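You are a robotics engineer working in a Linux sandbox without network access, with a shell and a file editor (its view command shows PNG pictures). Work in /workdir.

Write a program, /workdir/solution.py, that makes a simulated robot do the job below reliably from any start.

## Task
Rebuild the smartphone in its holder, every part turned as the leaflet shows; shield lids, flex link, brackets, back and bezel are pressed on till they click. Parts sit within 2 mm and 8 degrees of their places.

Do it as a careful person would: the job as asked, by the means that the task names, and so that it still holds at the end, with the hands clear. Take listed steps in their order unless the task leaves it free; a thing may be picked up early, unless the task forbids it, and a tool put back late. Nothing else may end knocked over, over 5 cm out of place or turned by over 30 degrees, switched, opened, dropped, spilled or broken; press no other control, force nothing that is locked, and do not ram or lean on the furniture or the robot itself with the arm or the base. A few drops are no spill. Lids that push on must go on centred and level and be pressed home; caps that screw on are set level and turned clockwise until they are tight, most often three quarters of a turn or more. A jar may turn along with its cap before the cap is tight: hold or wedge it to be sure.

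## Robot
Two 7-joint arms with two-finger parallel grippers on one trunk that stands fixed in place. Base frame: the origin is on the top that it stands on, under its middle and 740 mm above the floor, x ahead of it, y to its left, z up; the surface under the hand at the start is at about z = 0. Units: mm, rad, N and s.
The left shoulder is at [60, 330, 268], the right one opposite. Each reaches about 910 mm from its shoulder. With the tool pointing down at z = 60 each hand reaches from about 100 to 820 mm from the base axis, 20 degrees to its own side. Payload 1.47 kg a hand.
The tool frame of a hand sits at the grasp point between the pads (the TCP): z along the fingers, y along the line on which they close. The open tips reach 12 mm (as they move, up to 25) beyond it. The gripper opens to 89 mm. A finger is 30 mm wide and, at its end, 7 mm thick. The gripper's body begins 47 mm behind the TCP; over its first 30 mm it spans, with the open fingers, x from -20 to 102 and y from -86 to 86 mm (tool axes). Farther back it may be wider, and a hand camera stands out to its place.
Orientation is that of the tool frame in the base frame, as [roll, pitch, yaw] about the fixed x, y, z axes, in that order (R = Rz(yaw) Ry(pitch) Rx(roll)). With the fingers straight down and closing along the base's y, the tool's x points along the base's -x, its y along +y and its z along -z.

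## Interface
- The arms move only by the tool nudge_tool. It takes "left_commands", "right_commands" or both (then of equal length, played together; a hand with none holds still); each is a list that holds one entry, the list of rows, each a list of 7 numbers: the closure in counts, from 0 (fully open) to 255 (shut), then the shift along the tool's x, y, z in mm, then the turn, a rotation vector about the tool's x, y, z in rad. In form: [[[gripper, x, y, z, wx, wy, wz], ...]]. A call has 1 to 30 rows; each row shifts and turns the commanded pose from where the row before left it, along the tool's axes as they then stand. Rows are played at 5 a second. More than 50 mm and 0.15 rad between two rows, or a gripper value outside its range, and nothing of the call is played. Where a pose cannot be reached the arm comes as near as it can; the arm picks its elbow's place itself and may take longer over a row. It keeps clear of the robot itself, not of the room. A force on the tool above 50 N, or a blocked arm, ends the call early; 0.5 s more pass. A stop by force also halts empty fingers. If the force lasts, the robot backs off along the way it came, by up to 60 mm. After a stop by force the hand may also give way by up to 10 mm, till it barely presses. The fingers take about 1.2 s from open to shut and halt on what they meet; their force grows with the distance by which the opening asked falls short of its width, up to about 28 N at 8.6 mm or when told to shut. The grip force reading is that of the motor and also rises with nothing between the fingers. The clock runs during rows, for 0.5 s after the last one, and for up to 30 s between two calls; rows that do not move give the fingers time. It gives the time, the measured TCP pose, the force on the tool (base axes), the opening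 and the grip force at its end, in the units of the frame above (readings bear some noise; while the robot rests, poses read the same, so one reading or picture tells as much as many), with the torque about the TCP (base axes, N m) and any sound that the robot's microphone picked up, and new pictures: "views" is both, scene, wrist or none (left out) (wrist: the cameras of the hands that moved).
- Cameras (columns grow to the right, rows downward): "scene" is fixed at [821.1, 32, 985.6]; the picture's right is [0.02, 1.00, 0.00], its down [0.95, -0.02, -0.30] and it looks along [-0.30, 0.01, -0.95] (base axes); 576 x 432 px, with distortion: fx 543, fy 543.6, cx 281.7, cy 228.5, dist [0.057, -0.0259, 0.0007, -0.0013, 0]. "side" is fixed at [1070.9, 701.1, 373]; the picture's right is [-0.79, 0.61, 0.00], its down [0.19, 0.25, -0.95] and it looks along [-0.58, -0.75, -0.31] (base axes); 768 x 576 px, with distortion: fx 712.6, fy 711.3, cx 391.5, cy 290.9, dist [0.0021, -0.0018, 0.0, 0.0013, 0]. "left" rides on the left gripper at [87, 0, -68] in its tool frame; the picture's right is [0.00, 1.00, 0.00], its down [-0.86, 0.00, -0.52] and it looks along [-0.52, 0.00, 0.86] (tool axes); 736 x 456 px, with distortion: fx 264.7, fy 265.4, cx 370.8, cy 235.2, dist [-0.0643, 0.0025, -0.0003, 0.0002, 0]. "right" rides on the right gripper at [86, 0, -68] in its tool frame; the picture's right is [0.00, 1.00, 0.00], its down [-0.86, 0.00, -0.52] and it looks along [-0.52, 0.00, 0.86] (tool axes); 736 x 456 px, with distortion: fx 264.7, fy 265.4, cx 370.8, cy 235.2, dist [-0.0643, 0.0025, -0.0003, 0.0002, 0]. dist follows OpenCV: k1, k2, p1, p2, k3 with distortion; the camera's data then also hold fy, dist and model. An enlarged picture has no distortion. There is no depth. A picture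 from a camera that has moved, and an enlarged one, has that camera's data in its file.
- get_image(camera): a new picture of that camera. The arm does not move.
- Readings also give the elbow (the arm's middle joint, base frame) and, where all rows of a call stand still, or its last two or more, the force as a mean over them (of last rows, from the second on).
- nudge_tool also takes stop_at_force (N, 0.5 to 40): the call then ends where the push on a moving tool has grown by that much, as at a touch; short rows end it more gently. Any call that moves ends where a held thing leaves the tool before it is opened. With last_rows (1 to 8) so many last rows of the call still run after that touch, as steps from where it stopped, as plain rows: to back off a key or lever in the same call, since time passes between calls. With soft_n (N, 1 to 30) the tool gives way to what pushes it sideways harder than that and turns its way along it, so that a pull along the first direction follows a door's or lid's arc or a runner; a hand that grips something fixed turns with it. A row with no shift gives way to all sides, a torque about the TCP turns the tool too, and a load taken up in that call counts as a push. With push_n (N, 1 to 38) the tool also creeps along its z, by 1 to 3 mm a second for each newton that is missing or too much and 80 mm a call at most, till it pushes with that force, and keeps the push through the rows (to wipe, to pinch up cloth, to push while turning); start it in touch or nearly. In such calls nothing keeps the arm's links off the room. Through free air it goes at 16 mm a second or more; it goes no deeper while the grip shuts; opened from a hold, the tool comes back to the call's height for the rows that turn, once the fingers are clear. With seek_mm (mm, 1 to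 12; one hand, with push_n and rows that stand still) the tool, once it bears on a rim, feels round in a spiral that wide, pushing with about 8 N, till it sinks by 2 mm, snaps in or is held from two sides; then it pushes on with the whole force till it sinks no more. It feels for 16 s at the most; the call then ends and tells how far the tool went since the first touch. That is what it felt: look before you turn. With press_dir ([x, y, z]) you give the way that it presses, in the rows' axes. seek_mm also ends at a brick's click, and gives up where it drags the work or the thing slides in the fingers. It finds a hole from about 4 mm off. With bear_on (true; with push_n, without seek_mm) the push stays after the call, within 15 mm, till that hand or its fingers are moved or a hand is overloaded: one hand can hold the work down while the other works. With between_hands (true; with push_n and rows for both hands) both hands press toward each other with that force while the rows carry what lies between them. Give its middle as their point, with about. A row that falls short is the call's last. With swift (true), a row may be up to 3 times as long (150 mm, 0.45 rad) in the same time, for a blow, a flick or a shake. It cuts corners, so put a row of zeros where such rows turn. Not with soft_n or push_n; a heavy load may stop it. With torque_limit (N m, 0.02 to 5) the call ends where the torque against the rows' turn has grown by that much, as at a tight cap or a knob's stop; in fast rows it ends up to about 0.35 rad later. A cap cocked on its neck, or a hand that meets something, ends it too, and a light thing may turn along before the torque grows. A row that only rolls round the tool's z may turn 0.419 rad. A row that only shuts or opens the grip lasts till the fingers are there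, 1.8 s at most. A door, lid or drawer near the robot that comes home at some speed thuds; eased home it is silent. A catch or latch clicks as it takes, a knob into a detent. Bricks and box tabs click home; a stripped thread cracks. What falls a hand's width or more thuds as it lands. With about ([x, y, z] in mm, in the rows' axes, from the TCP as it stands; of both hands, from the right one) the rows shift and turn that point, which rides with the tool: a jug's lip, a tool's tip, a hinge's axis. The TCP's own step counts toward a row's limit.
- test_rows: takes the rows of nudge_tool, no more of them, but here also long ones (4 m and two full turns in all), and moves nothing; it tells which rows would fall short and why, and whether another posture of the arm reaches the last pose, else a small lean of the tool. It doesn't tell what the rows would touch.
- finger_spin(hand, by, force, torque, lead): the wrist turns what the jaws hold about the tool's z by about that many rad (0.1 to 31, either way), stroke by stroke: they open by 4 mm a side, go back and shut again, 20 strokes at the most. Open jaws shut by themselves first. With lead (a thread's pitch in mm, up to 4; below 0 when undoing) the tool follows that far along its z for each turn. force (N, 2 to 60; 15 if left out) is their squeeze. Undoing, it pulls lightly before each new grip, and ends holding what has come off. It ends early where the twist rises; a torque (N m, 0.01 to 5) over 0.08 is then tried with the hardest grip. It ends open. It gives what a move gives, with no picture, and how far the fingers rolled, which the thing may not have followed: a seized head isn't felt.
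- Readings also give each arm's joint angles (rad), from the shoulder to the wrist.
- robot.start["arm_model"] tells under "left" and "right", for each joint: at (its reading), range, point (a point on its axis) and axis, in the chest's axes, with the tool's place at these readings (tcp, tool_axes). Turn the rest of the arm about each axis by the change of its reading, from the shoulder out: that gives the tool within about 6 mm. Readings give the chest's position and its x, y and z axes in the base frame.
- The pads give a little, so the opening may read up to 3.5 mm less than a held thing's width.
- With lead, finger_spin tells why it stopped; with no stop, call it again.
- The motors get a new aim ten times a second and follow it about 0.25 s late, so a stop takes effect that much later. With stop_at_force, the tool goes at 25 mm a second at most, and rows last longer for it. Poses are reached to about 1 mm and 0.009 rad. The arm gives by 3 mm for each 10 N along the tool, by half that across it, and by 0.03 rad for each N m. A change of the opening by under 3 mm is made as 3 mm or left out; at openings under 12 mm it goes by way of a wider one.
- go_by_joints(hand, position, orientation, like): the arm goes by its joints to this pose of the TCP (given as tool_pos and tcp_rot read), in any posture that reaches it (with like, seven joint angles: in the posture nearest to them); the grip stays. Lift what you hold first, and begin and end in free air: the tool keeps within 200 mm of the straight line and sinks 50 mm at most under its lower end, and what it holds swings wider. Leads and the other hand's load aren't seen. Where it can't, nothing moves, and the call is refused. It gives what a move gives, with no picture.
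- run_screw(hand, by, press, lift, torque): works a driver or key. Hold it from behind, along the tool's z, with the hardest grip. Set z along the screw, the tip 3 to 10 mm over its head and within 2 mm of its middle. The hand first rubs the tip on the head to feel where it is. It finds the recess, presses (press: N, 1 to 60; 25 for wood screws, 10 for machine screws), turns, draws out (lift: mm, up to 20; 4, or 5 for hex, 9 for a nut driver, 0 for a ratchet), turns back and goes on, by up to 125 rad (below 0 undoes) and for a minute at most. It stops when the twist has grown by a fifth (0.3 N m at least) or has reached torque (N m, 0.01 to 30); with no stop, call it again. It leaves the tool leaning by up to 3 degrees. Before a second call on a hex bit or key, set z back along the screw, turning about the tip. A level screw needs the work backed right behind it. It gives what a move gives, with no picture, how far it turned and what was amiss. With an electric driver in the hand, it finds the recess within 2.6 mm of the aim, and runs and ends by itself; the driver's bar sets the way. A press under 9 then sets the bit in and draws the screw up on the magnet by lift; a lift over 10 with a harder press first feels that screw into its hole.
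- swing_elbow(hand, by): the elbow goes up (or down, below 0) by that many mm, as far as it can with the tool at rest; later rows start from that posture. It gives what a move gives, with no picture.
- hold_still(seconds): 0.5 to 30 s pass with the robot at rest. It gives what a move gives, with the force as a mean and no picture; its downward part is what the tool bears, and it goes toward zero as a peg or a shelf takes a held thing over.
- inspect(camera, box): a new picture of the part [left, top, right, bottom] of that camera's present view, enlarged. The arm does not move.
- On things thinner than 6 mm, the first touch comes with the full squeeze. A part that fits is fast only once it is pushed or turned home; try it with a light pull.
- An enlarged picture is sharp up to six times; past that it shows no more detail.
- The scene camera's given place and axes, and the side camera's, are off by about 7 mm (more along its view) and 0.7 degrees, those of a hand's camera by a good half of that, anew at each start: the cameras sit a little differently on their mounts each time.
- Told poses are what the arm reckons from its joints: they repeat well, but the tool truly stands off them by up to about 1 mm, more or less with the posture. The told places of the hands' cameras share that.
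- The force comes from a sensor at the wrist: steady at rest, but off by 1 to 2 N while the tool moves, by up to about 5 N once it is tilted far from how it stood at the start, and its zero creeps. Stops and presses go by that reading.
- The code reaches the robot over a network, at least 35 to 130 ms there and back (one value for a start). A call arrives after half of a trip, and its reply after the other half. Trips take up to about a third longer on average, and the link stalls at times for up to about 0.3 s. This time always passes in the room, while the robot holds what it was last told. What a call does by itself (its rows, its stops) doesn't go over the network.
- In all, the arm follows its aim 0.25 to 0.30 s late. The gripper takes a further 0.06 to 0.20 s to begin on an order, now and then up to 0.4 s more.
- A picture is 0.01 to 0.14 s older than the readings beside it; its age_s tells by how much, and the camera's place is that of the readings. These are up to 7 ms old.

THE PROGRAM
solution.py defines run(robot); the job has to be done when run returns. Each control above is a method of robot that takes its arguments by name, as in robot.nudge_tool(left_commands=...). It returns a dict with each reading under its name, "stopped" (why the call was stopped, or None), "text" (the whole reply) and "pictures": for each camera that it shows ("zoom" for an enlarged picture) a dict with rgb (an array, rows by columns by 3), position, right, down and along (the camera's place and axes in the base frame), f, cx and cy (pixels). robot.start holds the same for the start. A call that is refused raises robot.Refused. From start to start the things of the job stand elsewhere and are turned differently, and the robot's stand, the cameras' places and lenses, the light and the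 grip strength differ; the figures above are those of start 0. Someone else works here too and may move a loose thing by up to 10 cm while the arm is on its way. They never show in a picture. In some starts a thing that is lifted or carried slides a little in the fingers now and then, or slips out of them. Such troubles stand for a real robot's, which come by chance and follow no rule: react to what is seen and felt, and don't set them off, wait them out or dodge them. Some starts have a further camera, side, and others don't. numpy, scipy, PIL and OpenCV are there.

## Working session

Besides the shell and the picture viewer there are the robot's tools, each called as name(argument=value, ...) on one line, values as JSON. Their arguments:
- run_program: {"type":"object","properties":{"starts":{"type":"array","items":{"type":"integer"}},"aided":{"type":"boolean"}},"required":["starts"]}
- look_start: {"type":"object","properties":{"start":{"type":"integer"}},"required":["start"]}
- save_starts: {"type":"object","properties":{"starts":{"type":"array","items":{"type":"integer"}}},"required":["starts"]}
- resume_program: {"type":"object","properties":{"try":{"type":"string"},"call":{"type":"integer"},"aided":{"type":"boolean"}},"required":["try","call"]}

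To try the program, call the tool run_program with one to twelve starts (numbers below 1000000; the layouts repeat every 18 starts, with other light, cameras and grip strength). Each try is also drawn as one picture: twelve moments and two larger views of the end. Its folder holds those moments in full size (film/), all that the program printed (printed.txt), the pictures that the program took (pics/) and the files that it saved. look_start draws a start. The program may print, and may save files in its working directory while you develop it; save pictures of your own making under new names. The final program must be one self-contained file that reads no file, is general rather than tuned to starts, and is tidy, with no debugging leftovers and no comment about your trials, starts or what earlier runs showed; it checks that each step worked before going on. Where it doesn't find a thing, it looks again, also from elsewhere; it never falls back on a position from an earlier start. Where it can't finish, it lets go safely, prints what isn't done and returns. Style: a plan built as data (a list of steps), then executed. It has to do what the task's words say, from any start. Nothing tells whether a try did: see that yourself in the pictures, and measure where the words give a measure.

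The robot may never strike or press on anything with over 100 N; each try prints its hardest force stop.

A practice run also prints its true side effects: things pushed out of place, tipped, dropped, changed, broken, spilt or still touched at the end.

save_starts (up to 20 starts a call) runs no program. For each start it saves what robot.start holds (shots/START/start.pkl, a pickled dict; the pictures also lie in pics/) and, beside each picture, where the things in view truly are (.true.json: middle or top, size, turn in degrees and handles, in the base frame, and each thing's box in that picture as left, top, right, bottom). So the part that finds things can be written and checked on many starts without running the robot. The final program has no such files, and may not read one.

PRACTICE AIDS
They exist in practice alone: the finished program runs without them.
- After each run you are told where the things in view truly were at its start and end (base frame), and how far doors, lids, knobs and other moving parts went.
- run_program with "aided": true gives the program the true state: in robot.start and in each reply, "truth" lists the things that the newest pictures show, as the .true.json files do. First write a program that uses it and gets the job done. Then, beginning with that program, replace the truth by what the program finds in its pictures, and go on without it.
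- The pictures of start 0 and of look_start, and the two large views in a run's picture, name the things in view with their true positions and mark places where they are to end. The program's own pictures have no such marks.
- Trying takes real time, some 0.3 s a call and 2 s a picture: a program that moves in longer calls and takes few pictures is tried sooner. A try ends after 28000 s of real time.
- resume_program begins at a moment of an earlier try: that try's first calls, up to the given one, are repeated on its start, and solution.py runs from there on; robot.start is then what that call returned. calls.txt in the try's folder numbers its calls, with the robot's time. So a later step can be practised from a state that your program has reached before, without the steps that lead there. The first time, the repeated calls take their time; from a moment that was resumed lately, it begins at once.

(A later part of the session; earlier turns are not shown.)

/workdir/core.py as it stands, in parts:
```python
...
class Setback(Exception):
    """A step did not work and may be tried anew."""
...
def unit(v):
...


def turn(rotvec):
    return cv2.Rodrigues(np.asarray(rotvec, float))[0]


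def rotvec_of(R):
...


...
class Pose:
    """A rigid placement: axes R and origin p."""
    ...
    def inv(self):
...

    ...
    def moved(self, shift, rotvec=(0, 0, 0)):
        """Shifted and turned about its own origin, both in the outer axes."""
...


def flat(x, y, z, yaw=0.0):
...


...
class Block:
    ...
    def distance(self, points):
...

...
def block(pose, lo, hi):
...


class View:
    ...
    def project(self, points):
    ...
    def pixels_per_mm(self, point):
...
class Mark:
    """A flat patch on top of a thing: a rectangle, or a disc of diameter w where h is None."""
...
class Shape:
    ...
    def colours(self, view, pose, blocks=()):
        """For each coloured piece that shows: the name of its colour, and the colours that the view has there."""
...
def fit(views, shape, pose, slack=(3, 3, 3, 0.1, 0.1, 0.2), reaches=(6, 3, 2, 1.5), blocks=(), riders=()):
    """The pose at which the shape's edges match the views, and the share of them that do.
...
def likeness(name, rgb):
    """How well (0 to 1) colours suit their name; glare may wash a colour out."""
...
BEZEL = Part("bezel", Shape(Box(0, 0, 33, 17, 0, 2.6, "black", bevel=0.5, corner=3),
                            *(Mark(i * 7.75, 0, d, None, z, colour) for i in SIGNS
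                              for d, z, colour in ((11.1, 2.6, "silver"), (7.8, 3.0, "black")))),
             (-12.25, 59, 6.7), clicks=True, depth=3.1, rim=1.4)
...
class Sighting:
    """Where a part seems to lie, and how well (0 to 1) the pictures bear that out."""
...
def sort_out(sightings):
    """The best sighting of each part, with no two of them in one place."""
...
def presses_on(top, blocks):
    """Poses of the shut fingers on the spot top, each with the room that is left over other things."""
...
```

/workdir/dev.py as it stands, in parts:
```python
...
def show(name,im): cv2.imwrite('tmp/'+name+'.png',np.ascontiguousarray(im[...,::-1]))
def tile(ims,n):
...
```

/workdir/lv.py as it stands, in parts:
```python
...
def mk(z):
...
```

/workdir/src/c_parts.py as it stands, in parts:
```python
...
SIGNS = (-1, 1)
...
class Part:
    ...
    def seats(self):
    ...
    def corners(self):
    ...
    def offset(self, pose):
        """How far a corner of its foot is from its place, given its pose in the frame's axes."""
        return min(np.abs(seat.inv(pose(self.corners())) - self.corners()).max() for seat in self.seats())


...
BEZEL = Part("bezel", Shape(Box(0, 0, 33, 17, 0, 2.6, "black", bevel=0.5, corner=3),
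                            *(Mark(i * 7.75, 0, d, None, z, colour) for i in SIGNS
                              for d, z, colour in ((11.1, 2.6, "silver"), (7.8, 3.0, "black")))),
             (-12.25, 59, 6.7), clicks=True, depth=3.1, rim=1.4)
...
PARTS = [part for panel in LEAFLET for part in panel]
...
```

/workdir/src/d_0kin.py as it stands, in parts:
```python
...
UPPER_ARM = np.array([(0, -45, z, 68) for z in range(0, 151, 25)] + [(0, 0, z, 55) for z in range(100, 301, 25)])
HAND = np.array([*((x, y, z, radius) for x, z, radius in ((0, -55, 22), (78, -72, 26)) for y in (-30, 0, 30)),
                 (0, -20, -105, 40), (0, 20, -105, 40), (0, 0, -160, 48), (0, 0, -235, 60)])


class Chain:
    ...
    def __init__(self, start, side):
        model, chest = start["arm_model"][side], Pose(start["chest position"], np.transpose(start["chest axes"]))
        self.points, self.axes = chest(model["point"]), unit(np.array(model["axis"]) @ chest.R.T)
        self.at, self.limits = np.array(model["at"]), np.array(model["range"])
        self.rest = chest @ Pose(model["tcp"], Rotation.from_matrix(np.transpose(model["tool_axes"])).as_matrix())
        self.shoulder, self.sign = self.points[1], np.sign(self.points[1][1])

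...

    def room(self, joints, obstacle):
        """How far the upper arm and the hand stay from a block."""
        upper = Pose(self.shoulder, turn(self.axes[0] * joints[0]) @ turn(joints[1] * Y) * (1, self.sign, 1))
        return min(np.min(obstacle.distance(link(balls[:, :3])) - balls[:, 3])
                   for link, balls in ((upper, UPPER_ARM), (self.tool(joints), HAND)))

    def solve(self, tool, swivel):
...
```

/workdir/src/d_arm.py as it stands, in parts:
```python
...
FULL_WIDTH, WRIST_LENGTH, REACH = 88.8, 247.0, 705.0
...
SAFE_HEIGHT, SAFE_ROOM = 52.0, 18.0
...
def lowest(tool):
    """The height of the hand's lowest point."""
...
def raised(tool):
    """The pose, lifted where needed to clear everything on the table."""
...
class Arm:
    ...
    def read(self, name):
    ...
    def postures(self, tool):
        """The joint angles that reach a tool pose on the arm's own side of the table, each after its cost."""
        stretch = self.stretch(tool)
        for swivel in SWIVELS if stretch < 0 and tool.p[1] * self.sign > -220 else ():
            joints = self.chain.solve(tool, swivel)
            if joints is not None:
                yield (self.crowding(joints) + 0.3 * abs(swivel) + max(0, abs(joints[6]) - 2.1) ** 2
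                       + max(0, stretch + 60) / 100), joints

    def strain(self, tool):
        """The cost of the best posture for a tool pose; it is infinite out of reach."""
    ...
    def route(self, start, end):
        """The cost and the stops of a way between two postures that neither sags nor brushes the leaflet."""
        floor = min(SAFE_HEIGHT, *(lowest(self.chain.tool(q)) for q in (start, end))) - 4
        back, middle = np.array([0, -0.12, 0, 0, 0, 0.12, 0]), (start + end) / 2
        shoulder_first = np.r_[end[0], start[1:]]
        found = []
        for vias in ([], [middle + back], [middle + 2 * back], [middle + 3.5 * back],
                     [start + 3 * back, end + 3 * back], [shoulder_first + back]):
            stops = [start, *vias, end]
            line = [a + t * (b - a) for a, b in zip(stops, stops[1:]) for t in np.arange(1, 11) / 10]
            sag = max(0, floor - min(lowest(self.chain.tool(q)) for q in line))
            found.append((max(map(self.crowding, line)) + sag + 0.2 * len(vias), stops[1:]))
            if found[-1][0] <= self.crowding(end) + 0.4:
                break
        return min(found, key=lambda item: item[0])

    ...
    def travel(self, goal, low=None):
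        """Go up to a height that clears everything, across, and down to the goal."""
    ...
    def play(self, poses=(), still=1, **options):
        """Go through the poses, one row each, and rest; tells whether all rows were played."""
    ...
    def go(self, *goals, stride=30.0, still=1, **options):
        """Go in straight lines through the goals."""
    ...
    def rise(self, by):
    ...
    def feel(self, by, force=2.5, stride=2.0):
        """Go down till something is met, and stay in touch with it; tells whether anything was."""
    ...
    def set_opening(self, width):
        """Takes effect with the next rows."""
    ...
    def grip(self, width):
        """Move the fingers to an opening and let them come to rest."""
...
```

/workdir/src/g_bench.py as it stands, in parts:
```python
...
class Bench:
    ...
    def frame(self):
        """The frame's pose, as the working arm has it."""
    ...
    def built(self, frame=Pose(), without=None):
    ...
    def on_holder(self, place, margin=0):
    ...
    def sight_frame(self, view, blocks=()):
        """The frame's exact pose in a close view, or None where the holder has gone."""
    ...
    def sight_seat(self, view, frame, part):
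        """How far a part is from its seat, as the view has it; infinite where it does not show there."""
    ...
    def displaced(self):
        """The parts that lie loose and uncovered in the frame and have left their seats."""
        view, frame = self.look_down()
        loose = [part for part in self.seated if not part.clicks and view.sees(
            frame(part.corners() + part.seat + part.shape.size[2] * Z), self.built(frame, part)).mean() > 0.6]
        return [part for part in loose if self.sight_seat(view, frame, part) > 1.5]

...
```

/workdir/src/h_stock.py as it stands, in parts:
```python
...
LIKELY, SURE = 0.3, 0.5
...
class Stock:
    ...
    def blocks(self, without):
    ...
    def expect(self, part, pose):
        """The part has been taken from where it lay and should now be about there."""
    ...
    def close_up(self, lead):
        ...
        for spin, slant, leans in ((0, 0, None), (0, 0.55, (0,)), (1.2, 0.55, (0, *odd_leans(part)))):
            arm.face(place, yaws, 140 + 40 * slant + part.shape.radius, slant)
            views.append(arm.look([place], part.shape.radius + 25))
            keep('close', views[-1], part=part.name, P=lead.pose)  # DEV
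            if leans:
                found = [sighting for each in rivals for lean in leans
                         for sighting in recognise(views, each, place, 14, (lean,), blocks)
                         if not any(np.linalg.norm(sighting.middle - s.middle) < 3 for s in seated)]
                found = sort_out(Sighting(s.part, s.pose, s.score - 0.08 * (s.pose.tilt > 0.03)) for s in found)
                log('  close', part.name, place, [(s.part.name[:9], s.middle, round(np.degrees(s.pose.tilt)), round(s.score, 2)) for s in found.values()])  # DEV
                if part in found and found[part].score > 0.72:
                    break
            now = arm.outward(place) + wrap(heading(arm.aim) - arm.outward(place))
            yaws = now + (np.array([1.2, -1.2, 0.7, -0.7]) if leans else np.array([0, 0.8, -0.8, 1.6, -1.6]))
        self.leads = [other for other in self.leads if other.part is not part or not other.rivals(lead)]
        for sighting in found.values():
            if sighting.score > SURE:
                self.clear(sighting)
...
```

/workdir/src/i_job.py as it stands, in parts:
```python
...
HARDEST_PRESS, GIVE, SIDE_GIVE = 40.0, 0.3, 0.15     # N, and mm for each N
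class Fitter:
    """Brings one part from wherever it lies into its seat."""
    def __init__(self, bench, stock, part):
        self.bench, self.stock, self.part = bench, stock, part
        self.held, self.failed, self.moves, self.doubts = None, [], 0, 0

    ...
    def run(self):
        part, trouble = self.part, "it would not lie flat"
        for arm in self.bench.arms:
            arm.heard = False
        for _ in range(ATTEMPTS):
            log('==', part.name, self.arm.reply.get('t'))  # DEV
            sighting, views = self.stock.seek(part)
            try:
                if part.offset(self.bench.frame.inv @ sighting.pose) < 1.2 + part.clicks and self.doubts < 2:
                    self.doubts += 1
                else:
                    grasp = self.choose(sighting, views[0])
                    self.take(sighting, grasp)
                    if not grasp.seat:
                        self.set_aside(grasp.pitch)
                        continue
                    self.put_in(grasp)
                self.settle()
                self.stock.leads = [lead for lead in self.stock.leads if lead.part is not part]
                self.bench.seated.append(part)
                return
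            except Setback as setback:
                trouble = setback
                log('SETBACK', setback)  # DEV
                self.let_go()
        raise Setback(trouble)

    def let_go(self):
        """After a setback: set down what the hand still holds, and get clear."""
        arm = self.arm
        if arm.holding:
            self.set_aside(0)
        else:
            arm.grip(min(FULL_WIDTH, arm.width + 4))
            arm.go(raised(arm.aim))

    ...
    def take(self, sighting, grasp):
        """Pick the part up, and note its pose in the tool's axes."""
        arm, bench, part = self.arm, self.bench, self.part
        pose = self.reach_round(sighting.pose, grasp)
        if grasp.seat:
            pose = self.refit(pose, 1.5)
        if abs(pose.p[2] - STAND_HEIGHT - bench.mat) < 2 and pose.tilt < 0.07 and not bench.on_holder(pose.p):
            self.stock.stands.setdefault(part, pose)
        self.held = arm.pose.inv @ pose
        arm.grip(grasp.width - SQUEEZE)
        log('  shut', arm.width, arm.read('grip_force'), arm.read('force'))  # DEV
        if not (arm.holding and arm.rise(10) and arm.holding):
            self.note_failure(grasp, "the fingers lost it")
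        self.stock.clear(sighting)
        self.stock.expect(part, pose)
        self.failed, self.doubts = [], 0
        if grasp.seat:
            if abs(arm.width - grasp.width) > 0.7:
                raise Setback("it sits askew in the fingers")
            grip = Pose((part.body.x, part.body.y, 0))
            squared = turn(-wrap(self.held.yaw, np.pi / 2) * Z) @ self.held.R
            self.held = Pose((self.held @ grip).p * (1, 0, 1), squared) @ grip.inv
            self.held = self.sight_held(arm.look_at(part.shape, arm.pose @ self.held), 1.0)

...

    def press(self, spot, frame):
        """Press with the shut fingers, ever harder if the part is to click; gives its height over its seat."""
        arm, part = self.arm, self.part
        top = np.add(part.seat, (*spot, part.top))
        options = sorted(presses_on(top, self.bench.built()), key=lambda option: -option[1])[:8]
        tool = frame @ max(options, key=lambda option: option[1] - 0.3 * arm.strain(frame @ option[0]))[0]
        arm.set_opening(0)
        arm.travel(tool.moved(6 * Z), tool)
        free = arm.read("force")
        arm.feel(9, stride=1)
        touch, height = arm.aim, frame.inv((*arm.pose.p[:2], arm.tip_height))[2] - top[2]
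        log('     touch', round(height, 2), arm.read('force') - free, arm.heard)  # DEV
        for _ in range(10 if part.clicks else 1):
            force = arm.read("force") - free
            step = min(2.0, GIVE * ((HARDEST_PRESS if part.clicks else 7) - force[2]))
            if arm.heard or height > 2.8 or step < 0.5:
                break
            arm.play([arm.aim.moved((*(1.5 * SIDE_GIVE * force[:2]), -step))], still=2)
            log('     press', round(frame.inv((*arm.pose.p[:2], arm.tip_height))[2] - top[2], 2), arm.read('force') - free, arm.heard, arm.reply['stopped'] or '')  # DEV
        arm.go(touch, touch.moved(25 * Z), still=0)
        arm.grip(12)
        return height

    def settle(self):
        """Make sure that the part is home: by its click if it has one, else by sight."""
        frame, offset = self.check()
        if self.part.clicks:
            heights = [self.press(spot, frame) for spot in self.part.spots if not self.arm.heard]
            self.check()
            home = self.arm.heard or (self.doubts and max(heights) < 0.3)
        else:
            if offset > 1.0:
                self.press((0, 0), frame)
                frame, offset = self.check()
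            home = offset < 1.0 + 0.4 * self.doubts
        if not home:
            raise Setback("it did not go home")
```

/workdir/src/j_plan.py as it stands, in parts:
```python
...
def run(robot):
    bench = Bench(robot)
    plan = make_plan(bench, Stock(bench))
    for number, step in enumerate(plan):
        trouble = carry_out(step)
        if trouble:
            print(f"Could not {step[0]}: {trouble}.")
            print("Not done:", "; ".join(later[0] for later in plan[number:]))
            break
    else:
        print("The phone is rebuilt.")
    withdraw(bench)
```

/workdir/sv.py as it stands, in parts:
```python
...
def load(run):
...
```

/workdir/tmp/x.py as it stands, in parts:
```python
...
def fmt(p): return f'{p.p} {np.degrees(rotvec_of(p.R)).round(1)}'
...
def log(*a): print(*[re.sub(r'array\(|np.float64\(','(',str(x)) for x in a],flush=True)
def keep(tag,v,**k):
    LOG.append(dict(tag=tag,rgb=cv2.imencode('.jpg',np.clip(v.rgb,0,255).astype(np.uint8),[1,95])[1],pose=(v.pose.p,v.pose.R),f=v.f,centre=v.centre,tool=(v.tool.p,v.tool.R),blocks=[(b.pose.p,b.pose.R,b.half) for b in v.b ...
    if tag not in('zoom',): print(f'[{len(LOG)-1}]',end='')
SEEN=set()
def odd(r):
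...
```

View /workdir/tmp/a.png

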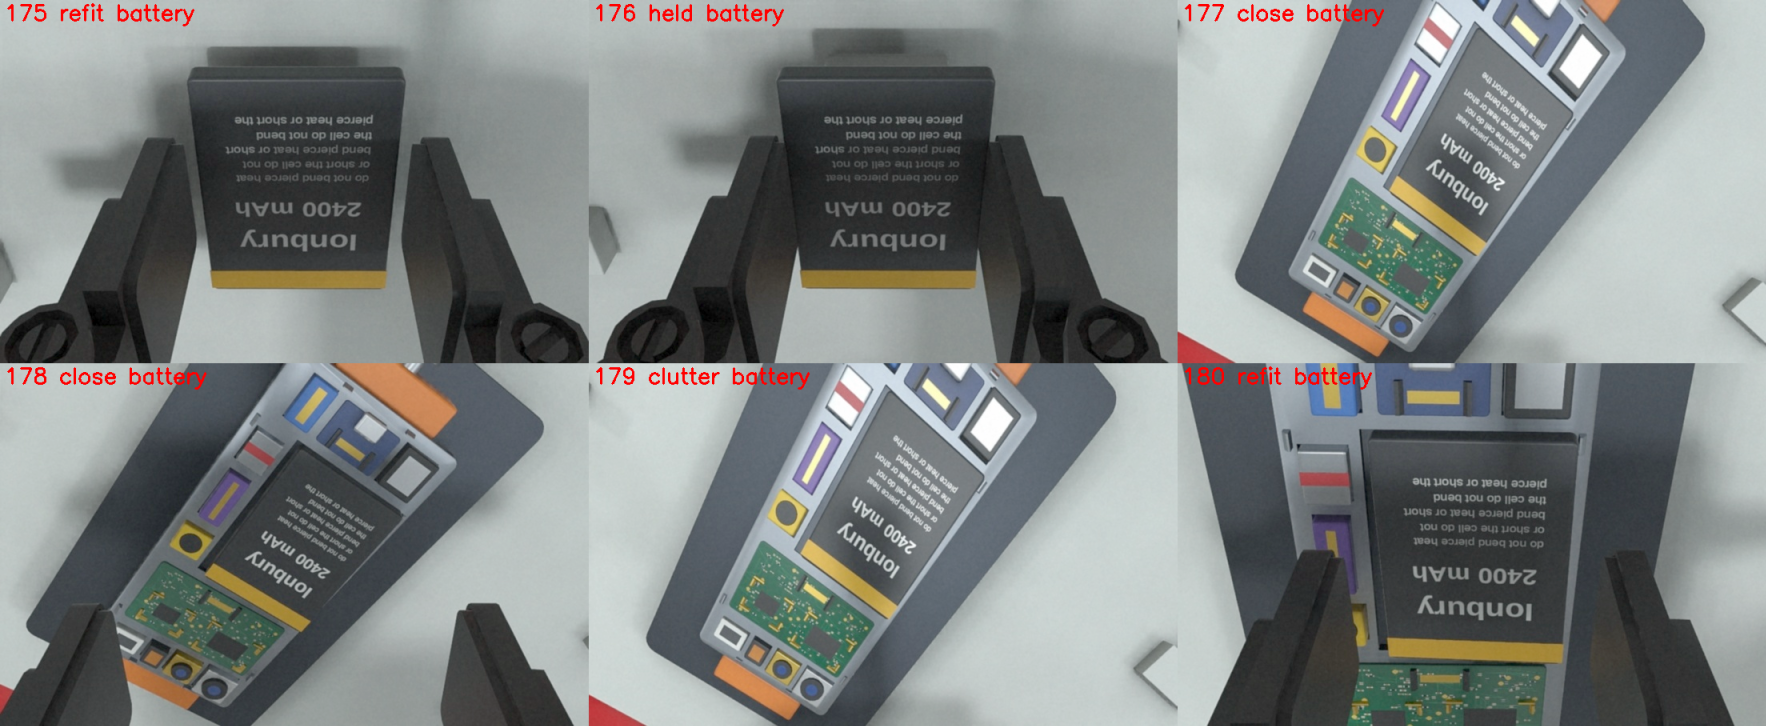

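```bash
cd /workdir && grep -n -m1 -A78 "== earp" runs/029_start19/printed.txt | grep -v "frame \|depth err" | cut -c1-190; awk '$2>300 && $2<311' runs/029_start19/calls.txt
```

```text
31:== earpiece 189.5
32-[35][36]  close earpiece [ 442.84 -206.46    6.08] [('earpiece', ([ 442.98, -204.72,   13.65]), 0, (0.56)), ('large shi', ([ 454.74, -196.87,    6.63]), 0, (0.3))]
33-[37]  close earpiece [ 442.84 -206.46    6.08] [('earpiece', ([ 443.76, -204.68,    9.65]), 40, (0.79)), ('large shi', ([ 454.75, -196.87,    6.61]), 0, (0.24))]
34- choose right cost 0.38 0.38 w 9 tool [-8.34  0.41 26.28] [  0.4 139.8  -1.2] seat False lift 0.0 0.0 pitch 0.0
35-[38][39]  refit [-0.4  -0.15 -0.  ] 0.9
36-  touch True 0.95 [-0.9 -0.3  2.5]
38-  shut 8.7 19.3 [ 0.4  0.3 -0.1]
39- aside 0.64 [ 415.92 -302.68   34.19] [179.9   6.9   0. ]
40-  down True [ 0.18 -0.52 -1.19] [-1.1  0.1  2.3] [ 0.14  0.05 -0.06  2.66  0.01  0.43 -0.01]
41-== earpiece 242.6
42-[40][41]  close earpiece [ 425.26 -302.55    7.06] [('earpiece', ([ 428.52, -302.44,    6.42]), 0, (0.93))]
43- choose right cost 2.8 2.8 w 12 tool [ 0.    0.   26.38] [ 127.3 -127.3   -0. ] seat True lift 2.8 -inf pitch 0.0
44-[42][43]  refit [-0.16  0.61  0.  ] 0.97
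45-  touch True 0.7 [-0.6  0.   2.5]
47-[44]  refit [-0.05 -0.47  0.  ] 0.92
48-  shut 11.9 16.0 [ 0.  -0.1 -0.1]
49-[45]  held [-0.07  0.23 -0.  ] [ 0.13 -0.65 -0.15] 1.0 11.9
50-[46]  held [0.13 0.   0.  ] [-0.05  0.47  0.02] 0.94 11.9
52-[47]  steered [ 0.06 -0.    4.3 ] [-1.   0.7 -0.1]
53-     down [0.16 0.1  3.7 ] 0.17 2.7
55-[48]  seat earpiece [0.04 0.18 0.06] [ 1.2 -0.2 -0.8] 0.27 0.86
56-== front camera 281.3
57-[49][50]  close front camera [ 614.78 -264.8     7.81] [('front cam', ([ 614.98, -264.37,    7.71]), 0, (0.93))]
58- choose right cost 3.05 3.01 w 10 tool [10.5  -0.   27.32] [180.  -0.   0.] seat True lift 1.8 -inf pitch 0.0
59-[51][52]  refit [ 0.22 -0.08 -0.  ] 1.0
60-  touch True 0.02 [-1.   0.2  2.5]
62-[53]  refit [ 0.13 -0.02  0.  ] 1.0
63-  shut 9.9 18.8 [ 0.1  0.3 -0.2]
64-[54]  held [-0.    0.31 -0.  ] [-0.23  0.31  0.12] 0.94 9.9
65-      TEXT 307.5 stopped (right hand): the held thing left the tool; the commanded pose is now the measured one
66-SETBACK the right arm was stopped: stopped (right hand): the held thing left the tool; the commanded pose is now the measured one
67-== front camera 311.1
68-[55][56]  close front camera [485.12 -43.76   7.56] []
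69-[57]  close front camera [485.12 -43.76   7.56] [('front cam', ([475.19, -40.22,  19.48]), 178, (0.69))]
70- choose right cost 22.24 0.42 w 10 tool [  9.05  -0.16 -21.53] [-0.4  2.2  0. ] seat False lift 0.0 0.0 pitch 1.25
71-[58][59]  refit [-0.08 -0.08 -0.  ] 1.0
72-  above wanted 12.14
73-SETBACK the fingers met something
74-== front camera 332.0
75-[60][61]  close front camera [475.19 -40.22  19.48] []
76-[62]  close front camera [475.19 -40.22  19.48] [('front cam', ([475.14, -40.18,  19.72]), 177, (0.58))]
77- choose right cost 24.04 0.53 w 10 tool [-10.23   0.03 -21.74] [   4.7    0.1 -179.9] seat False lift 0.0 0.0 pitch 1.25
78-[63][64]  refit [-0.59  0.41 -0.  ] 1.0
80-  shut 9.9 17.8 [ 0.4  0.2 -0.5]
81- aside 1.26 [ 527.55 -115.03   28.03] [-132.2  -29.   -95.4]
82-      TEXT 366.2 the right forearm leant on something, up to 58 N
83-      TEXT 366.2 hardest press of base, trunk or arm so far: 57 N
84-      TEXT 366.2 stops so far: 1
85-      TEXT 366.2 stopped in row 5 (right hand): the arm was blocked (forearm on something outside); the commanded pose is now the measured one
86-      TEXT 367.4 the right forearm leant on something, up to 10 N
87-  down True [0.25 0.13 4.07] [ 0.2  0.1 -0.5] [ 0.42  0.98  0.01  2.43 -0.01 -1.52 -0.01]
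88-      TEXT 368.4 the right forearm leant on something, up to 20 N
89-      TEXT 369.6 the right forearm leant on something, up to 16 N
90-      TEXT 370.8 the right forearm leant on something, up to 16 N
91-== front camera 370.8
92-[65][66]  close front camera [ 545.26 -105.84    7.56] [('front cam', ([ 544.29, -107.56,   10.31]), 0, (0.3))]
93-[67]  close front camera [ 545.26 -105.84    7.56] [('front cam', ([ 544.09, -107.67,    8.67]), 87, (0.71))]
94- choose right cost 0.4 0.4 w 10 tool [-23.37   0.01  14.36] [130.9  -0.  123.6] seat False lift 0.0 0.0 pitch 1.25
95-[68][69]  refit [ 0.11 -0.15  0.  ] 0.96
96-  touch True 0.22 [-0.7 -0.2  2. ]
98-  shut 9.9 17.9 [ 0.2  0.4 -0.5]
99- aside 0.71 [ 527.49 -114.24   27.63] [-132.2  -29.   -95.4]
100-      TEXT 406.9 the right wrist leant on something, up to 56 N
101-      TEXT 406.9 stopped in row 6 (right hand): the arm was blocked (hand on something outside); the commanded pose is now the measured one
102-      TEXT 408.1 the right wrist leant on something, up to 10 N
103-  down True [ 0.21 -0.06  3.37] [ 0.2  0.1 -0.1] [ 0.43  0.98  0.01  2.43  0.   -1.51 -0.01]
104-      TEXT 409.7 the right wrist leant on something, up to 21 N
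105-      TEXT 410.9 the right wrist leant on something, up to 17 N
106-      TEXT 412.1 the right wrist leant on something, up to 17 N
107-== front camera 412.1
108-[70][71]  close front camera [ 545.2  -106.12    7.56] [('front cam', ([ 543.22, -106.51,    7.69]), 0, (0.96))]
109- choose right cost 3.01 3.01 w 10 tool [-10.5    0.    27.32] [180.  -0.   0.] seat True lift 1.8 -inf pitch 0.0
198 301.0 s nudge_tool
199 302.2 s nudge_tool
200 303.4 s nudge_tool
201 303.5 s inspect
202 304.6 s nudge_tool
203 307.5 s go_by_joints
204 308.9 s nudge_tool
205 310.1 s nudge_tool
```

```bash
cd /workdir && for s in 19 20; do echo; grep -h "  seat \|     touch\|snap" runs/029_start$s/printed.txt | sed 's/^\[[0-9]*\]//' | awk '/ seat /{n=NF; if ($(n-1)>0.7 || $n<0.6) print; next} {print}' | cut -c1-110; done; grep -A14 "seat flex" runs/029_start20/printed.txt | head -16 | cut -c1-100
```

```text
  seat main camera [ 0.16  0.15 -0.14] [-0.9 -4.8 -0.4] 0.84 0.84
  seat vibration unit [-0.22 -0.19 -0.05] [0.7 0.  0.1] 0.23 0.58

  seat wide camera [0.87 0.03 0.23] [-0.7 -7.1 -1.2] 1.04 0.68
     touch -0.33 [-0.4 -0.1  2.4] False
  seat main camera [-0.    0.25 -0.21] [-0.6 -4.9  2.7] 0.89 0.73
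  seat wide camera [-0.41 -0.5  -0.11] [-4.8  1.4  1.2] 0.76 0.73
  seat wide camera [-0.32 -0.51 -0.11] [-4.9  1.   1. ] 0.72 0.73
  seat vibration unit [-0.3  -0.04  0.06] [-0.3  0.3 -0.1] 0.31 0.52
  seat wide camera [-0.12 -0.52 -0.1 ] [-4.5 -0.6  2.6] 0.81 0.85
  seat battery [-0.13  0.45  0.35] [0.3 1.  0.1] 0.9 0.94
  seat wide camera [ 0.05 -0.38 -0.09] [-4.1 -2.6 -2.4] 0.79 0.94
  seat battery [-0.15 -0.03  0.64] [0.6 1.2 0.2] 1.38 0.92
  seat small shield lid [-0.1  -0.74  0.48] [-2.1  0.6 -0.6] 0.83 0.86
     touch 1.12 [-0.1  0.3  2.1] False
      TEXT 868.0 heard: snap
  seat large shield lid [ 0.32 -0.49  0.68] [-1. -0.  1.] 0.79 0.62
     touch 1.08 [-0.2  0.2  2.3] False
      TEXT 928.9 heard: snap
  seat flex link [0.01 0.17 0.5 ] [ 1.1  0.5 -0.4] 1.37 0.66
     touch 0.83 [0.1 0.1 2.4] False
      TEXT 982.2 heard: snap
  seat wide camera [ 0.07 -0.38 -0.1 ] [-4.6 -2.8 -2.2] 0.88 0.87
  seat black bracket [-0.13 -1.46  0.37] [ 2.9  0.7 -0.5] 1.74 0.69
     touch 0.9 [ 0.2 -0.2  2. ] False
      TEXT 1046.2 heard: snap
  seat black bracket [ 0.54 -0.99 -0.06] [ 0.6  4.3 -0.1] 2.36 0.72
  seat silver bracket [ 0.45 -0.88  0.26] [ 0.9 -0.1  0.1] 0.95 0.6
     touch 0.9 [ 0.1 -0.3  1.8] False
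      TEXT 1097.0 heard: snap
  seat wide camera [ 0.14 -0.48 -0.11] [-4.7 -3.3 -2. ] 0.95 0.86
  seat back [ 0.38 -0.23  1.55] [-0.   0.1  0. ] 1.63 0.88
     touch 1.01 [-0.2  0.4  2.7] False
      TEXT 1164.9 heard: snap
  seat back [-0.72  0.02  0.31] [-0.3  0.7 -0.1] 1.04 0.83
  seat bezel [-1.2   0.18  0.01] [0.3 1.1 0.2] 1.24 0.7
     touch 1.0 [-0.4  0.1  2.3] False
      TEXT 1559.7 heard: snap
[179]  seat flex link [0.01 0.17 0.5 ] [ 1.1  0.5 -0.4] 1.37 0.66
     touch 0.83 [0.1 0.1 2.4] False
     press 0.63 [-1.5  0.9  6.1] False 
      TEXT 982.2 heard: snap
     press -0.07 [-1.3  1.5  7.7] True 
   frame [-0.19 -0.12  0.07] 0.13 0.86
[180]  seat flex link [-0.21  0.08  0.3 ] [-0.1  1.3 -0.3] 0.52 0.77
   frame [ 0.26 -0.2  -0.02] -0.04 0.9
[181]  seat earpiece [-0.09 -0.14 -0.07] [-0.4  2.5  1.2] 0.36 0.86
  seat front camera [-0.   -0.08  0.06] [ 1.3 -0.7  0.4] 0.23 0.97
  seat wide camera [ 0.07 -0.38 -0.1 ] [-4.6 -2.8 -2.2] 0.88 0.87
  seat main camera [ 0.11 -0.   -0.1 ] [-1.2 -2.7  0.3] 0.58 0.84
  seat charging board [-0.06 -0.04 -0.01] [-0.9 -0.2  0. ] 0.15 0.78
  seat headphone jack [ 0.08 -0.11  0.04] [-0.4 -0.9 -0.1] 0.17 0.96
  seat ringer [0.12 0.12 0.15] [-1.  -0.4  0.4] 0.33 0.93
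  seat vibration unit [-0.26  0.21 -0.06] [ 1.6 -0.7  0.5] 0.32 0.75
```

```bash
cd /workdir && cat > t1.py <<'E'
from lv import *
A=pickle.load(open('runs/029_start20/log.pkl','rb')); ims=[]
for i in (213,214,215,217,218,219,220,222,253,254,258,263):
    z=A[i]; v=mk(z); P=Pose(*(A[217] if i<218 else A[222] if i<230 else A[258] if i<260 else z)['P'])
    c=v.project(P.p+2*Z).astype(int); r=int(24*v.pixels_per_mm(P.p))
    im=cv2.resize(cv2.getRectSubPix(v.rgb.astype(np.uint8),(2*r,2*r),tuple(map(float,c))),(280,280),interpolation=cv2.INTER_CUBIC); ims.append(im)
    if i in(213,214,253,254,263):
        Q,s=fit([v],BEZEL.shape,Pose(P.p,flat(0,0,0,P.yaw).R) if P.tilt<1 else flat(*P.p[:2],P.p[2]-3,P.yaw),(3,3,1,.005,.005,.1))
        print(i,round(s,2),[(n,len(c),np.median(c,axis=0).round().tolist(),round(likeness(n,c).mean(),2)) for n,c in BEZEL.shape.colours(v,Q)])
show('a',tile(ims,6))
E
python t1.py
```

```text
213 0.83 [('black', 46, [103.0, 118.0, 126.0], np.float64(0.58)), ('silver', 8, [223.0, 236.0, 236.0], np.float64(0.99)), ('black', 12, [48.0, 61.0, 72.0], np.float64(0.45)), ('silver', 8, [120.0, 141.0, 154.0], np.float64(0.77)), ('black', 12, [34.0, 42.0, 49.0], np.float64(0.54))]
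214 1.0 [('black', 74, [23.0, 27.0, 28.0], np.float64(0.89)), ('silver', 8, [58.0, 68.0, 72.0], np.float64(0.42)), ('black', 12, [20.0, 24.0, 29.0], np.float64(0.67)), ('silver', 8, [56.0, 66.0, 70.0], np.float64(0.35)), ('black', 12, [19.0, 23.0, 28.0], np.float64(0.66))]
253 0.76 [('black', 46, [67.0, 78.0, 82.0], np.float64(0.82)), ('silver', 8, [158.0, 183.0, 199.0], np.float64(0.86)), ('black', 12, [35.0, 43.0, 52.0], np.float64(0.51)), ('silver', 8, [202.0, 225.0, 233.0], np.float64(0.94)), ('black', 12, [39.0, 48.0, 58.0], np.float64(0.5))]
254 0.93 [('black', 60, [22.0, 25.0, 26.0], np.float64(0.91)), ('silver', 8, [57.0, 65.0, 71.0], np.float64(0.34)), ('black', 12, [19.0, 23.0, 28.0], np.float64(0.63)), ('silver', 8, [53.0, 62.0, 66.0], np.float64(0.33)), ('black', 12, [17.0, 21.0, 26.0], np.float64(0.59))]
263 0.98 [('black', 60, [28.0, 33.0, 34.0], np.float64(0.71)), ('silver', 8, [86.0, 96.0, 103.0], np.float64(0.88)), ('black', 12, [27.0, 32.0, 35.0], np.float64(0.85)), ('silver', 8, [60.0, 68.0, 71.0], np.float64(0.49)), ('black', 12, [16.0, 21.0, 25.0], np.float64(0.44))]
```

View /workdir/tmp/a.png

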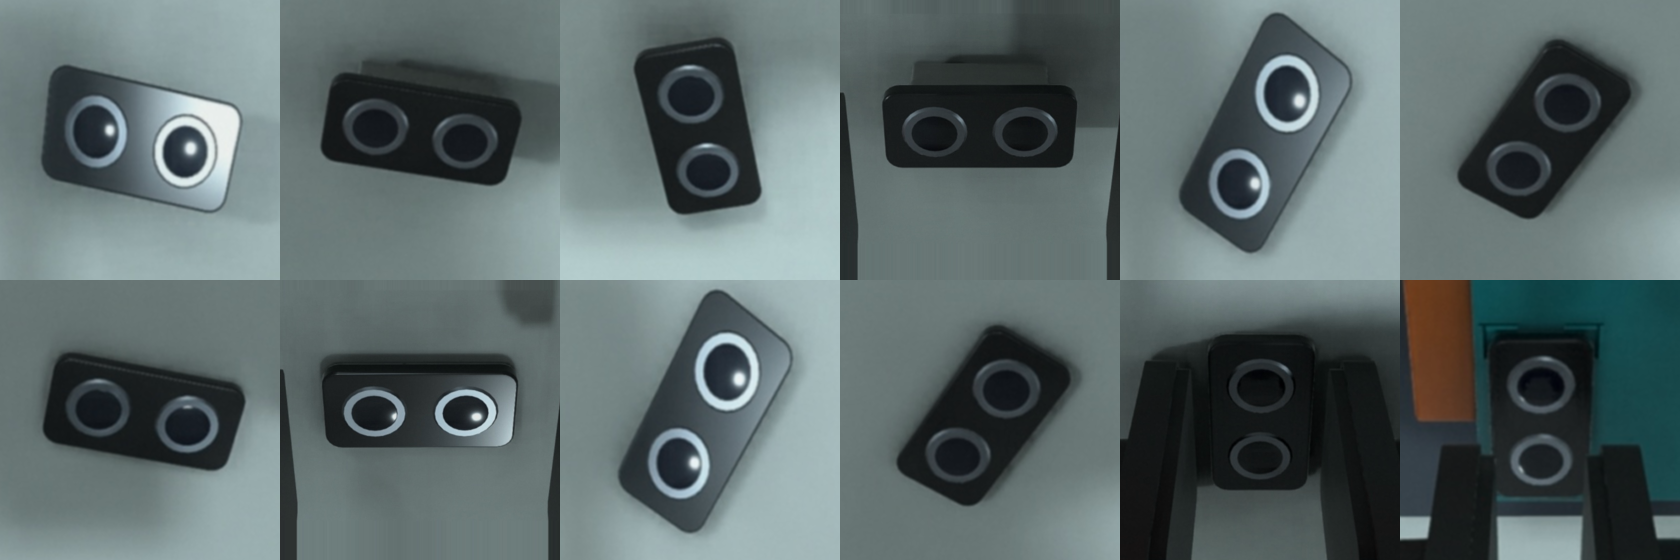

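```bash
cd /workdir && cat > ed.py <<'E'
def sub(f,a,b,n=1):
    f='/workdir/src/'+f; s=open(f).read(); assert s.count(a)>=1,(f,a); open(f,'w').write(s.replace(a,b) if n==0 else s.replace(a,b,n))
E
python - <<'E'
from ed import sub
sub('c_parts.py','''                            *(Mark(i * 7.75, 0, d, None, z, colour) for i in SIGNS
                              for d, z, colour in ((11.1, 2.6, "silver"), (7.8, 3.0, "black")))),''','''                            *(Mark(i * 7.75, 0, d, None, z) for i in SIGNS for d, z in ((11.1, 2.6), (7.8, 3.0)))),''')
sub('c_parts.py','''        """How far a corner of its foot is from its place, given its pose in the frame's axes."""
        return min(np.abs(seat.inv(pose(self.corners())) - self.corners()).max() for seat in self.seats())
''','''        """How far a corner of its foot is from its place, given its pose in the frame's axes; height counts less."""
        errors = (seat.inv(pose(self.corners())) - self.corners() for seat in self.seats())
        return min(np.abs(error * (1, 1, 0.65)).max() for error in errors)
''')
sub('d_0kin.py','''    def room(self, joints, obstacle):
        """How far the upper arm and the hand stay from a block."""
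        upper = Pose(self.shoulder, turn(self.axes[0] * joints[0]) @ turn(joints[1] * Y) * (1, self.sign, 1))
        return min(np.min(obstacle.distance(link(balls[:, :3])) - balls[:, 3])
                   for link, balls in ((upper, UPPER_ARM), (self.tool(joints), HAND)))
''','''    def balls(self, joints):
        """The middles and radii of the balls that stand in for the upper arm, the wrist and the hand."""
        shifts = self.shifts(joints)
        upper = Pose(self.shoulder, turn(self.axes[0] * joints[0]) @ turn(joints[1] * Y) * (1, self.sign, 1))
        middles = upper(UPPER_ARM[:, :3]), shifts[4](self.points[5]), (shifts[-1] @ self.rest)(HAND[:, :3])
        return np.vstack(middles), np.r_[UPPER_ARM[:, 3], WRIST_RADIUS, HAND[:, 3]]

    def room(self, joints, obstacle):
        middles, radii = self.balls(joints)
        return np.min(obstacle.distance(middles) - radii)

    def under_wrist(self, joints):
        return self.shifts(joints)[4](self.points[5])[2] - WRIST_RADIUS
''')
sub('d_0kin.py','''(0, 0, -235, 60)])
''','''(0, 0, -235, 60)])
WRIST_RADIUS = 65.0
''')
sub('d_arm.py','''            if joints is not None:
                yield (self''','''            if joints is not None and self.chain.under_wrist(joints) > SAFE_HEIGHT:
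                yield (self''')
sub('d_arm.py','''min(lowest(self.chain.tool(q)) for q in line))''','''min(min(lowest(self.chain.tool(q)), self.chain.under_wrist(q)) for q in line))''')
sub('g_bench.py','self.sight_seat(view, frame, part) > 1.5]','self.sight_seat(view, frame, part) > 1.15]')
sub('h_stock.py','''                found = sort_out(Sighting(s.part, s.pose, s.score - 0.08 * (s.pose.tilt > 0.03)) for s in found)
''','''                face_up = {s.part for s in found if s.pose.tilt < 1 and s.score > SURE}
                found = sort_out(Sighting(s.part, s.pose, s.score - 0.08 * (s.pose.tilt > 0.03)) for s in found
                                 if s.pose.tilt < 2.4 or s.part not in face_up)
''')
sub('i_job.py','self.held, self.failed, self.moves, self.doubts = None, [], 0, 0','self.held, self.failed = None, []\n        self.moves = self.doubts = self.slides = 0')
sub('i_job.py','''                if part.offset(self.bench.frame.inv @ sighting.pose) < 1.2 + part.clicks and self.doubts < 2:
                    self.doubts += 1
                else:
''','''                frame = self.frame_under(sighting, views[-1])
                offset = part.offset(frame.inv @ sighting.pose)
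                if offset < 1.0 + 0.3 * part.clicks and self.doubts < 2:
                    self.doubts += 1
                elif offset < 8 and self.slides < 3 and (self.failed or not part.tippy):
                    self.slide_home(sighting.pose, frame)
                else:
''')
sub('i_job.py','''    def let_go(self):''','''    def frame_under(self, sighting, view):
        """The frame's pose, seen afresh if the part lies on it."""
        bench = self.bench
        on_frame = bench.on_holder(sighting.middle, -20)
        return on_frame and bench.sight_frame(view, self.part.shape.blocks(sighting.pose)) or bench.frame

    def let_go(self):''')
sub('i_job.py','self.failed, self.doubts = [], 0\n','self.failed, self.doubts, self.slides = [], 0, 0\n')
s=open('src/i_job.py').read()
a=s.index('    def press(self'); b=s.index('    def settle(self')
s=s[:a]+'''    def touch(self, top, frame):
        """Set the shut fingers lightly on the spot top (frame axes); gives the force that is read in free air."""
        arm = self.arm
        options = sorted(presses_on(top, self.bench.built()), key=lambda option: -option[1])[:8]
        tool = frame @ max(options, key=lambda option: option[1] - 0.3 * arm.strain(frame @ option[0]))[0]
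        arm.set_opening(0)
        arm.travel(tool.moved(7 * Z), tool)
        free = arm.read("force")
        arm.feel(10, stride=1)
        return free

    def slide_home(self, pose, frame):
        """Drag a part that lies on the rim of its seat under the fingers, till it drops in."""
        arm, part = self.arm, self.part
        seat = min((frame @ seat for seat in part.seats()), key=partial(part.misfit, pose))
        self.slides += 1
        self.stock.expect(part, seat)
        free = self.touch(frame.inv(pose((0, 0, part.top))), frame)
        arm.rise(-1)
        log('  slide', fmt(seat.inv @ pose), arm.read('force') - free)  # DEV
        goal = flat(*seat.p[:2], 0, seat.yaw) @ flat(*pose.p[:2], 0, pose.yaw).inv @ arm.aim
        ahead = unit(goal.p - arm.aim.p)
        arm.go(*(goal.moved(1.5 * turn(k * np.pi / 2 * Z) @ ahead) for k in range(5)), goal, stride=1, still=2)
        log('  slid', arm.read('force') - free, arm.reply['stopped'])  # DEV
        arm.rise(25)
        arm.grip(12)

    def press(self, spot, frame):
        """Press with the shut fingers, ever harder if the part is to click; gives its height over its seat.

        The arm bends sideways under the load, so each step also gives way to the sideways force.
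        """
        arm, part = self.arm, self.part
        top = np.add(part.seat, (*spot, part.top))
        free = self.touch(top, frame)
        start, height = arm.aim, frame.inv((*arm.pose.p[:2], arm.tip_height))[2] - top[2]
        log('     touch', round(height, 2), arm.read('force') - free, arm.heard)  # DEV
        for _ in range(14 if part.clicks else 1):
            force = arm.read("force") - free
            step = min(2.0, GIVE * ((HARDEST_PRESS if part.clicks else 7) - force[2]))
            if arm.heard or height > 2.8 or step < 0.5:
                break
            arm.play([arm.aim.moved((*(1.5 * SIDE_GIVE * force[:2]), -step))], still=2)
        log('     press', round(frame.inv((*arm.pose.p[:2], arm.tip_height))[2] - top[2], 2), arm.read('force') - free, arm.heard, arm.reply['stopped'] or '')  # DEV
        arm.go(start, start.moved(25 * Z), still=0)
        arm.grip(12)
        return height

'''+s[b:]
open('src/i_job.py','w').write(s)
sub('j_plan.py','''            print("Not done:", "; ".join(later[0] for later in plan[number:]))''','''            print("Not done:", "; ".join(dict.fromkeys(later[0] for later in plan[number:])))''')
E
python - <<'E'
import pickle
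m=pickle.load(open('/workdir/shots/0/start.pkl','rb'))['arm_model']
open('/workdir/x_resume.py','w').write(f'''
MODEL={m!r}
'''+'''
class Proxy:
    def __init__(s,r):
        s.r=r; s.start=dict(r.start); s.start.setdefault('arm_model',MODEL)
        s.start['pictures']={h:r.get_image(camera=h)['pictures'][h] for h in('left','right')}
    def __getattr__(s,n): return getattr(s.r,n)
_plan=make_plan
def make_plan(bench,stock):
    k=[p.name for p in PARTS].index(FROM); bench.seated=PARTS[:k]
    plan=_plan(bench,stock); names=[s[0] for s in plan]
    a=names.index('fit the earpiece'); b=names.index('fit the '+FROM); c=names.index('fit the '+TO)
    return plan[:a]+plan[b:c+1]
_run=run
def run(robot): _run(Proxy(robot))
''')
E
cat > x_drop.py <<'E'

# practice only: let go of parts on the way, to exercise the recovery
RNG=None; DROPS={}
_carry=Fitter.carry
def carry(self,goal,low):
    global RNG
    arm=self.arm
    if RNG is None: RNG=np.random.default_rng(int(abs(arm.robot.start['left_tool_pos'][0]*1000+arm.robot.start['right_tool_pos'][1]*77+arm.camera.p[0]*1e4))+SEED)
    if self.bench.on_holder(goal.p) and not DROPS.get(self.part) and RNG.random()<RATE:
        DROPS[self.part]=1
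        a,b=raised(arm.aim),raised(goal); t=RNG.uniform(.35,1.0); d=unit(b.p-a.p)
        mid=a.moved(t*(b.p-a.p)-20*d,t*rotvec_of(b.R@a.R.T))
        if arm.strain(mid)<5:
            _carry(self,mid,mid); c=arm.closure
            arm.set_opening(min(FULL_WIDTH,arm.width+5)); arm.go(mid.moved(30*d),stride=15,still=2)
            pose=arm.pose@self.held
            self.stock.expect(self.part,flat(*pose.p[:2],self.bench.frame.p[2] if self.bench.on_holder(pose.p,-20) else self.bench.mat,pose.yaw))
            log('DROP',self.part.name,round(t,2),self.bench.frame.inv(pose.p))
            raise Setback('dropped for practice')
    _carry(self,goal,low)
Fitter.carry=carry
E
printf "\nFROM,TO='battery','battery'\n" > x_cfg.py; sh b.sh x_cfg.py x_resume.py
```

```text
(no output)
```

resume_program(try="029_start19", call=806)

```text
start 19: the program ran to its end; ended at 1359 s after 218 calls; force stops 0; side effects: none; picture: runs/030_start19/film.png
truly, at the start (base frame, mm): clamped phone frame middle [485.0, 0.0, 18.0], turned 90.0 degrees; main camera middle [628.0, -169.0, 7.0], turned -64.0 degrees; wide camera middle [644.0, 85.0, 7.0], turned 28.0 degrees; front camera middle [615.0, -264.0, 7.0], turned -157.0 degrees; earpiece middle [443.0, -205.0, 9.0], turned -171.0 degrees; ringer module middle [633.0, 8.0, 7.0], turned 166.0 degrees; headphone jack middle [659.0, -50.0, 7.0], turned 116.0 degrees; vibration unit middle [582.0, 211.0, 7.0], turned -32.0 degrees; antenna module middle [679.0, -222.0, 4.0], turned -34.0 degrees; fingerprint sensor middle [622.0, -346.0, 7.0], turned 163.0 degrees; green main board middle [530.0, -170.0, 15.0], turned 90.0 degrees; blue charging board middle [546.0, 140.0, 16.0], turned 90.0 degrees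; smartphone battery middle [565.0, -270.0, 16.0], turned 90.0 degrees; large shield lid middle [610.0, -130.0, 15.0], turned 90.0 degrees; small shield lid middle [610.0, -190.0, 15.0], turned 90.0 degrees; main flex link middle [480.0, 210.0, 14.0], turned 90.0 degrees
truly, at the end (base frame, mm): clamped phone frame middle [485.0, 0.0, 18.0], turned 90.0 degrees; main camera middle [426.0, -20.0, 31.0], turned -180.0 degrees; wide camera middle [426.0, -5.0, 31.0], turned 90.0 degrees; front camera middle [426.0, 8.0, 31.0], turned -89.0 degrees; earpiece middle [426.0, 20.0, 31.0], turned -91.0 degrees; ringer module middle [542.0, -20.0, 31.0], turned -90.0 degrees; headphone jack middle [542.0, 19.0, 31.0], turned 89.0 degrees; vibration unit middle [520.0, 23.0, 31.0], turned 90.0 degrees; antenna module middle [499.0, 23.0, 31.0], turned 90.0 degrees; fingerprint sensor middle [479.0, 23.0, 31.0], turned -89.0 degrees; green main board middle [451.0, 0.0, 30.0], turned 90.0 degrees; blue charging board middle [542.0, 0.0, 31.0], turned 90.0 degrees; smartphone battery middle [500.0, -8.0, 32.0], turned 91.0 degrees; large shield lid middle [610.0, -130.0, 15.0], turned 90.0 degrees; small shield lid middle [610.0, -190.0, 15.0], turned 90.0 degrees; main flex link middle [480.0, 210.0, 14.0], turned 90.0 degrees
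2  1.    0.02] [ 0.67  0.06  0.    2.08 -0.    1.    0.  ]
holder [484.7   -3.17  30.  ] [ 0.   0.  89.4] [487.36  -1.51  26.89] [-0.4  0.3 90. ] 0.88
[3]STEP SETBACK the left camera saw too little of the frame
  cal view [-2.83  0.33 -3.63] 0.74
  cal view [-3.14 -1.16 -2.57] 0.68
  cal view [-2.73 -1.69 -2.04] 0.76
  cal view [-1.23 -0.56 -2.94] 0.73
  cal view [ 0.23  1.3  -1.28] 0.67
  cal view [-1.29  1.88 -1.77] 0.68
  cal view [-0.65  4.26 -2.09] 0.77
  cal view [-3.36  2.85 -3.08] 0.7
cal [484.91  -0.07  30.8 ] [-0.  -0.1 89.6] [ 85.56   2.13 -71.49] 1.000425291414529 5
   frame [0.33 0.13 0.  ] 0.04 0.84
tip error 2.646922167931912
[4]survey 110 8 [('silver br', ([465., 140.]), 0.95), ('black bra', ([400., 141.]), 0.94), ('flex link', ([481., 210.]), 0.81), ('large shi', ([544., 138.]), 0.6), ('small shi', ([705.,  -2.]), 0.38)]
[9]survey 330 13 [('back', ([455., 320.]), 0.92), ('bezel', ([595., 330.]), 0.79)]
[12]survey 550 24 [('small shi', ([705., 556.]), 0.38)]
  cal view [-0.62 -1.28 -2.07] 0.65
  cal view [ 0.61 -1.14 -0.76] 0.64
  cal view [ 1.88  1.25 -0.24] 0.79
  cal view [ 0.22  3.88 -1.25] 0.79
  cal view [-1.47  5.79  0.79] 0.69
  cal view [-4.15  3.77 -2.2 ] 0.72
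  cal view [-6.17  3.9  -0.29] 0.75
  cal view [-6.5  -2.24  0.72] 0.69
holder [483.1    0.03  30.  ] [ 0.   0.  89.4] [485.76   3.24  28.37] [-0.1  0.4 90.2] 0.91
[19]STEP SETBACK the right camera saw too little of the frame
  cal view [ 1.19 -5.81 -2.2 ] 0.65
  cal view [ 2.89 -5.76 -0.86] 0.64
  cal view [ 3.82 -3.6  -0.12] 0.78
  cal view [ 2.04 -0.79 -1.39] 0.81
  cal view [0.75 1.22 0.79] 0.68
  cal view [-2.25 -0.82 -2.06] 0.74
  cal view [-4.43 -0.65 -0.08] 0.76
  cal view [-4.22 -4.43 -0.12] 0.66
holder [483.1    0.03  30.  ] [ 0.   0.  89.4] [486.03   3.41  28.53] [-0.1  0.3 90.2] 0.91
[20]STEP SETBACK the right camera saw too little of the frame
  cal view [ 1.04 -5.89 -2.21] 0.64
  cal view [ 2.39 -5.83 -0.78] 0.65
  cal view [ 3.74 -3.87  0.03] 0.79
  cal view [ 1.97 -1.   -1.23] 0.8
  cal view [0.25 1.3  0.95] 0.67
  cal view [-2.44 -1.   -2.42] 0.75
  cal view [-4.41 -0.95 -0.27] 0.75
  cal view [-4.34 -4.89  0.55] 0.64
holder [483.1    0.03  30.  ] [ 0.   0.  89.4] [485.87   3.91  28.43] [-0.1  0.3 90.3] 0.9
[21]STEP SETBACK the right camera saw too little of the frame
Could not gauge the right camera: the right camera saw too little of the frame.
Not done: gauge the right camera; gauge the right finger tips; survey the table; fit the battery
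real 342 cpu 52
```

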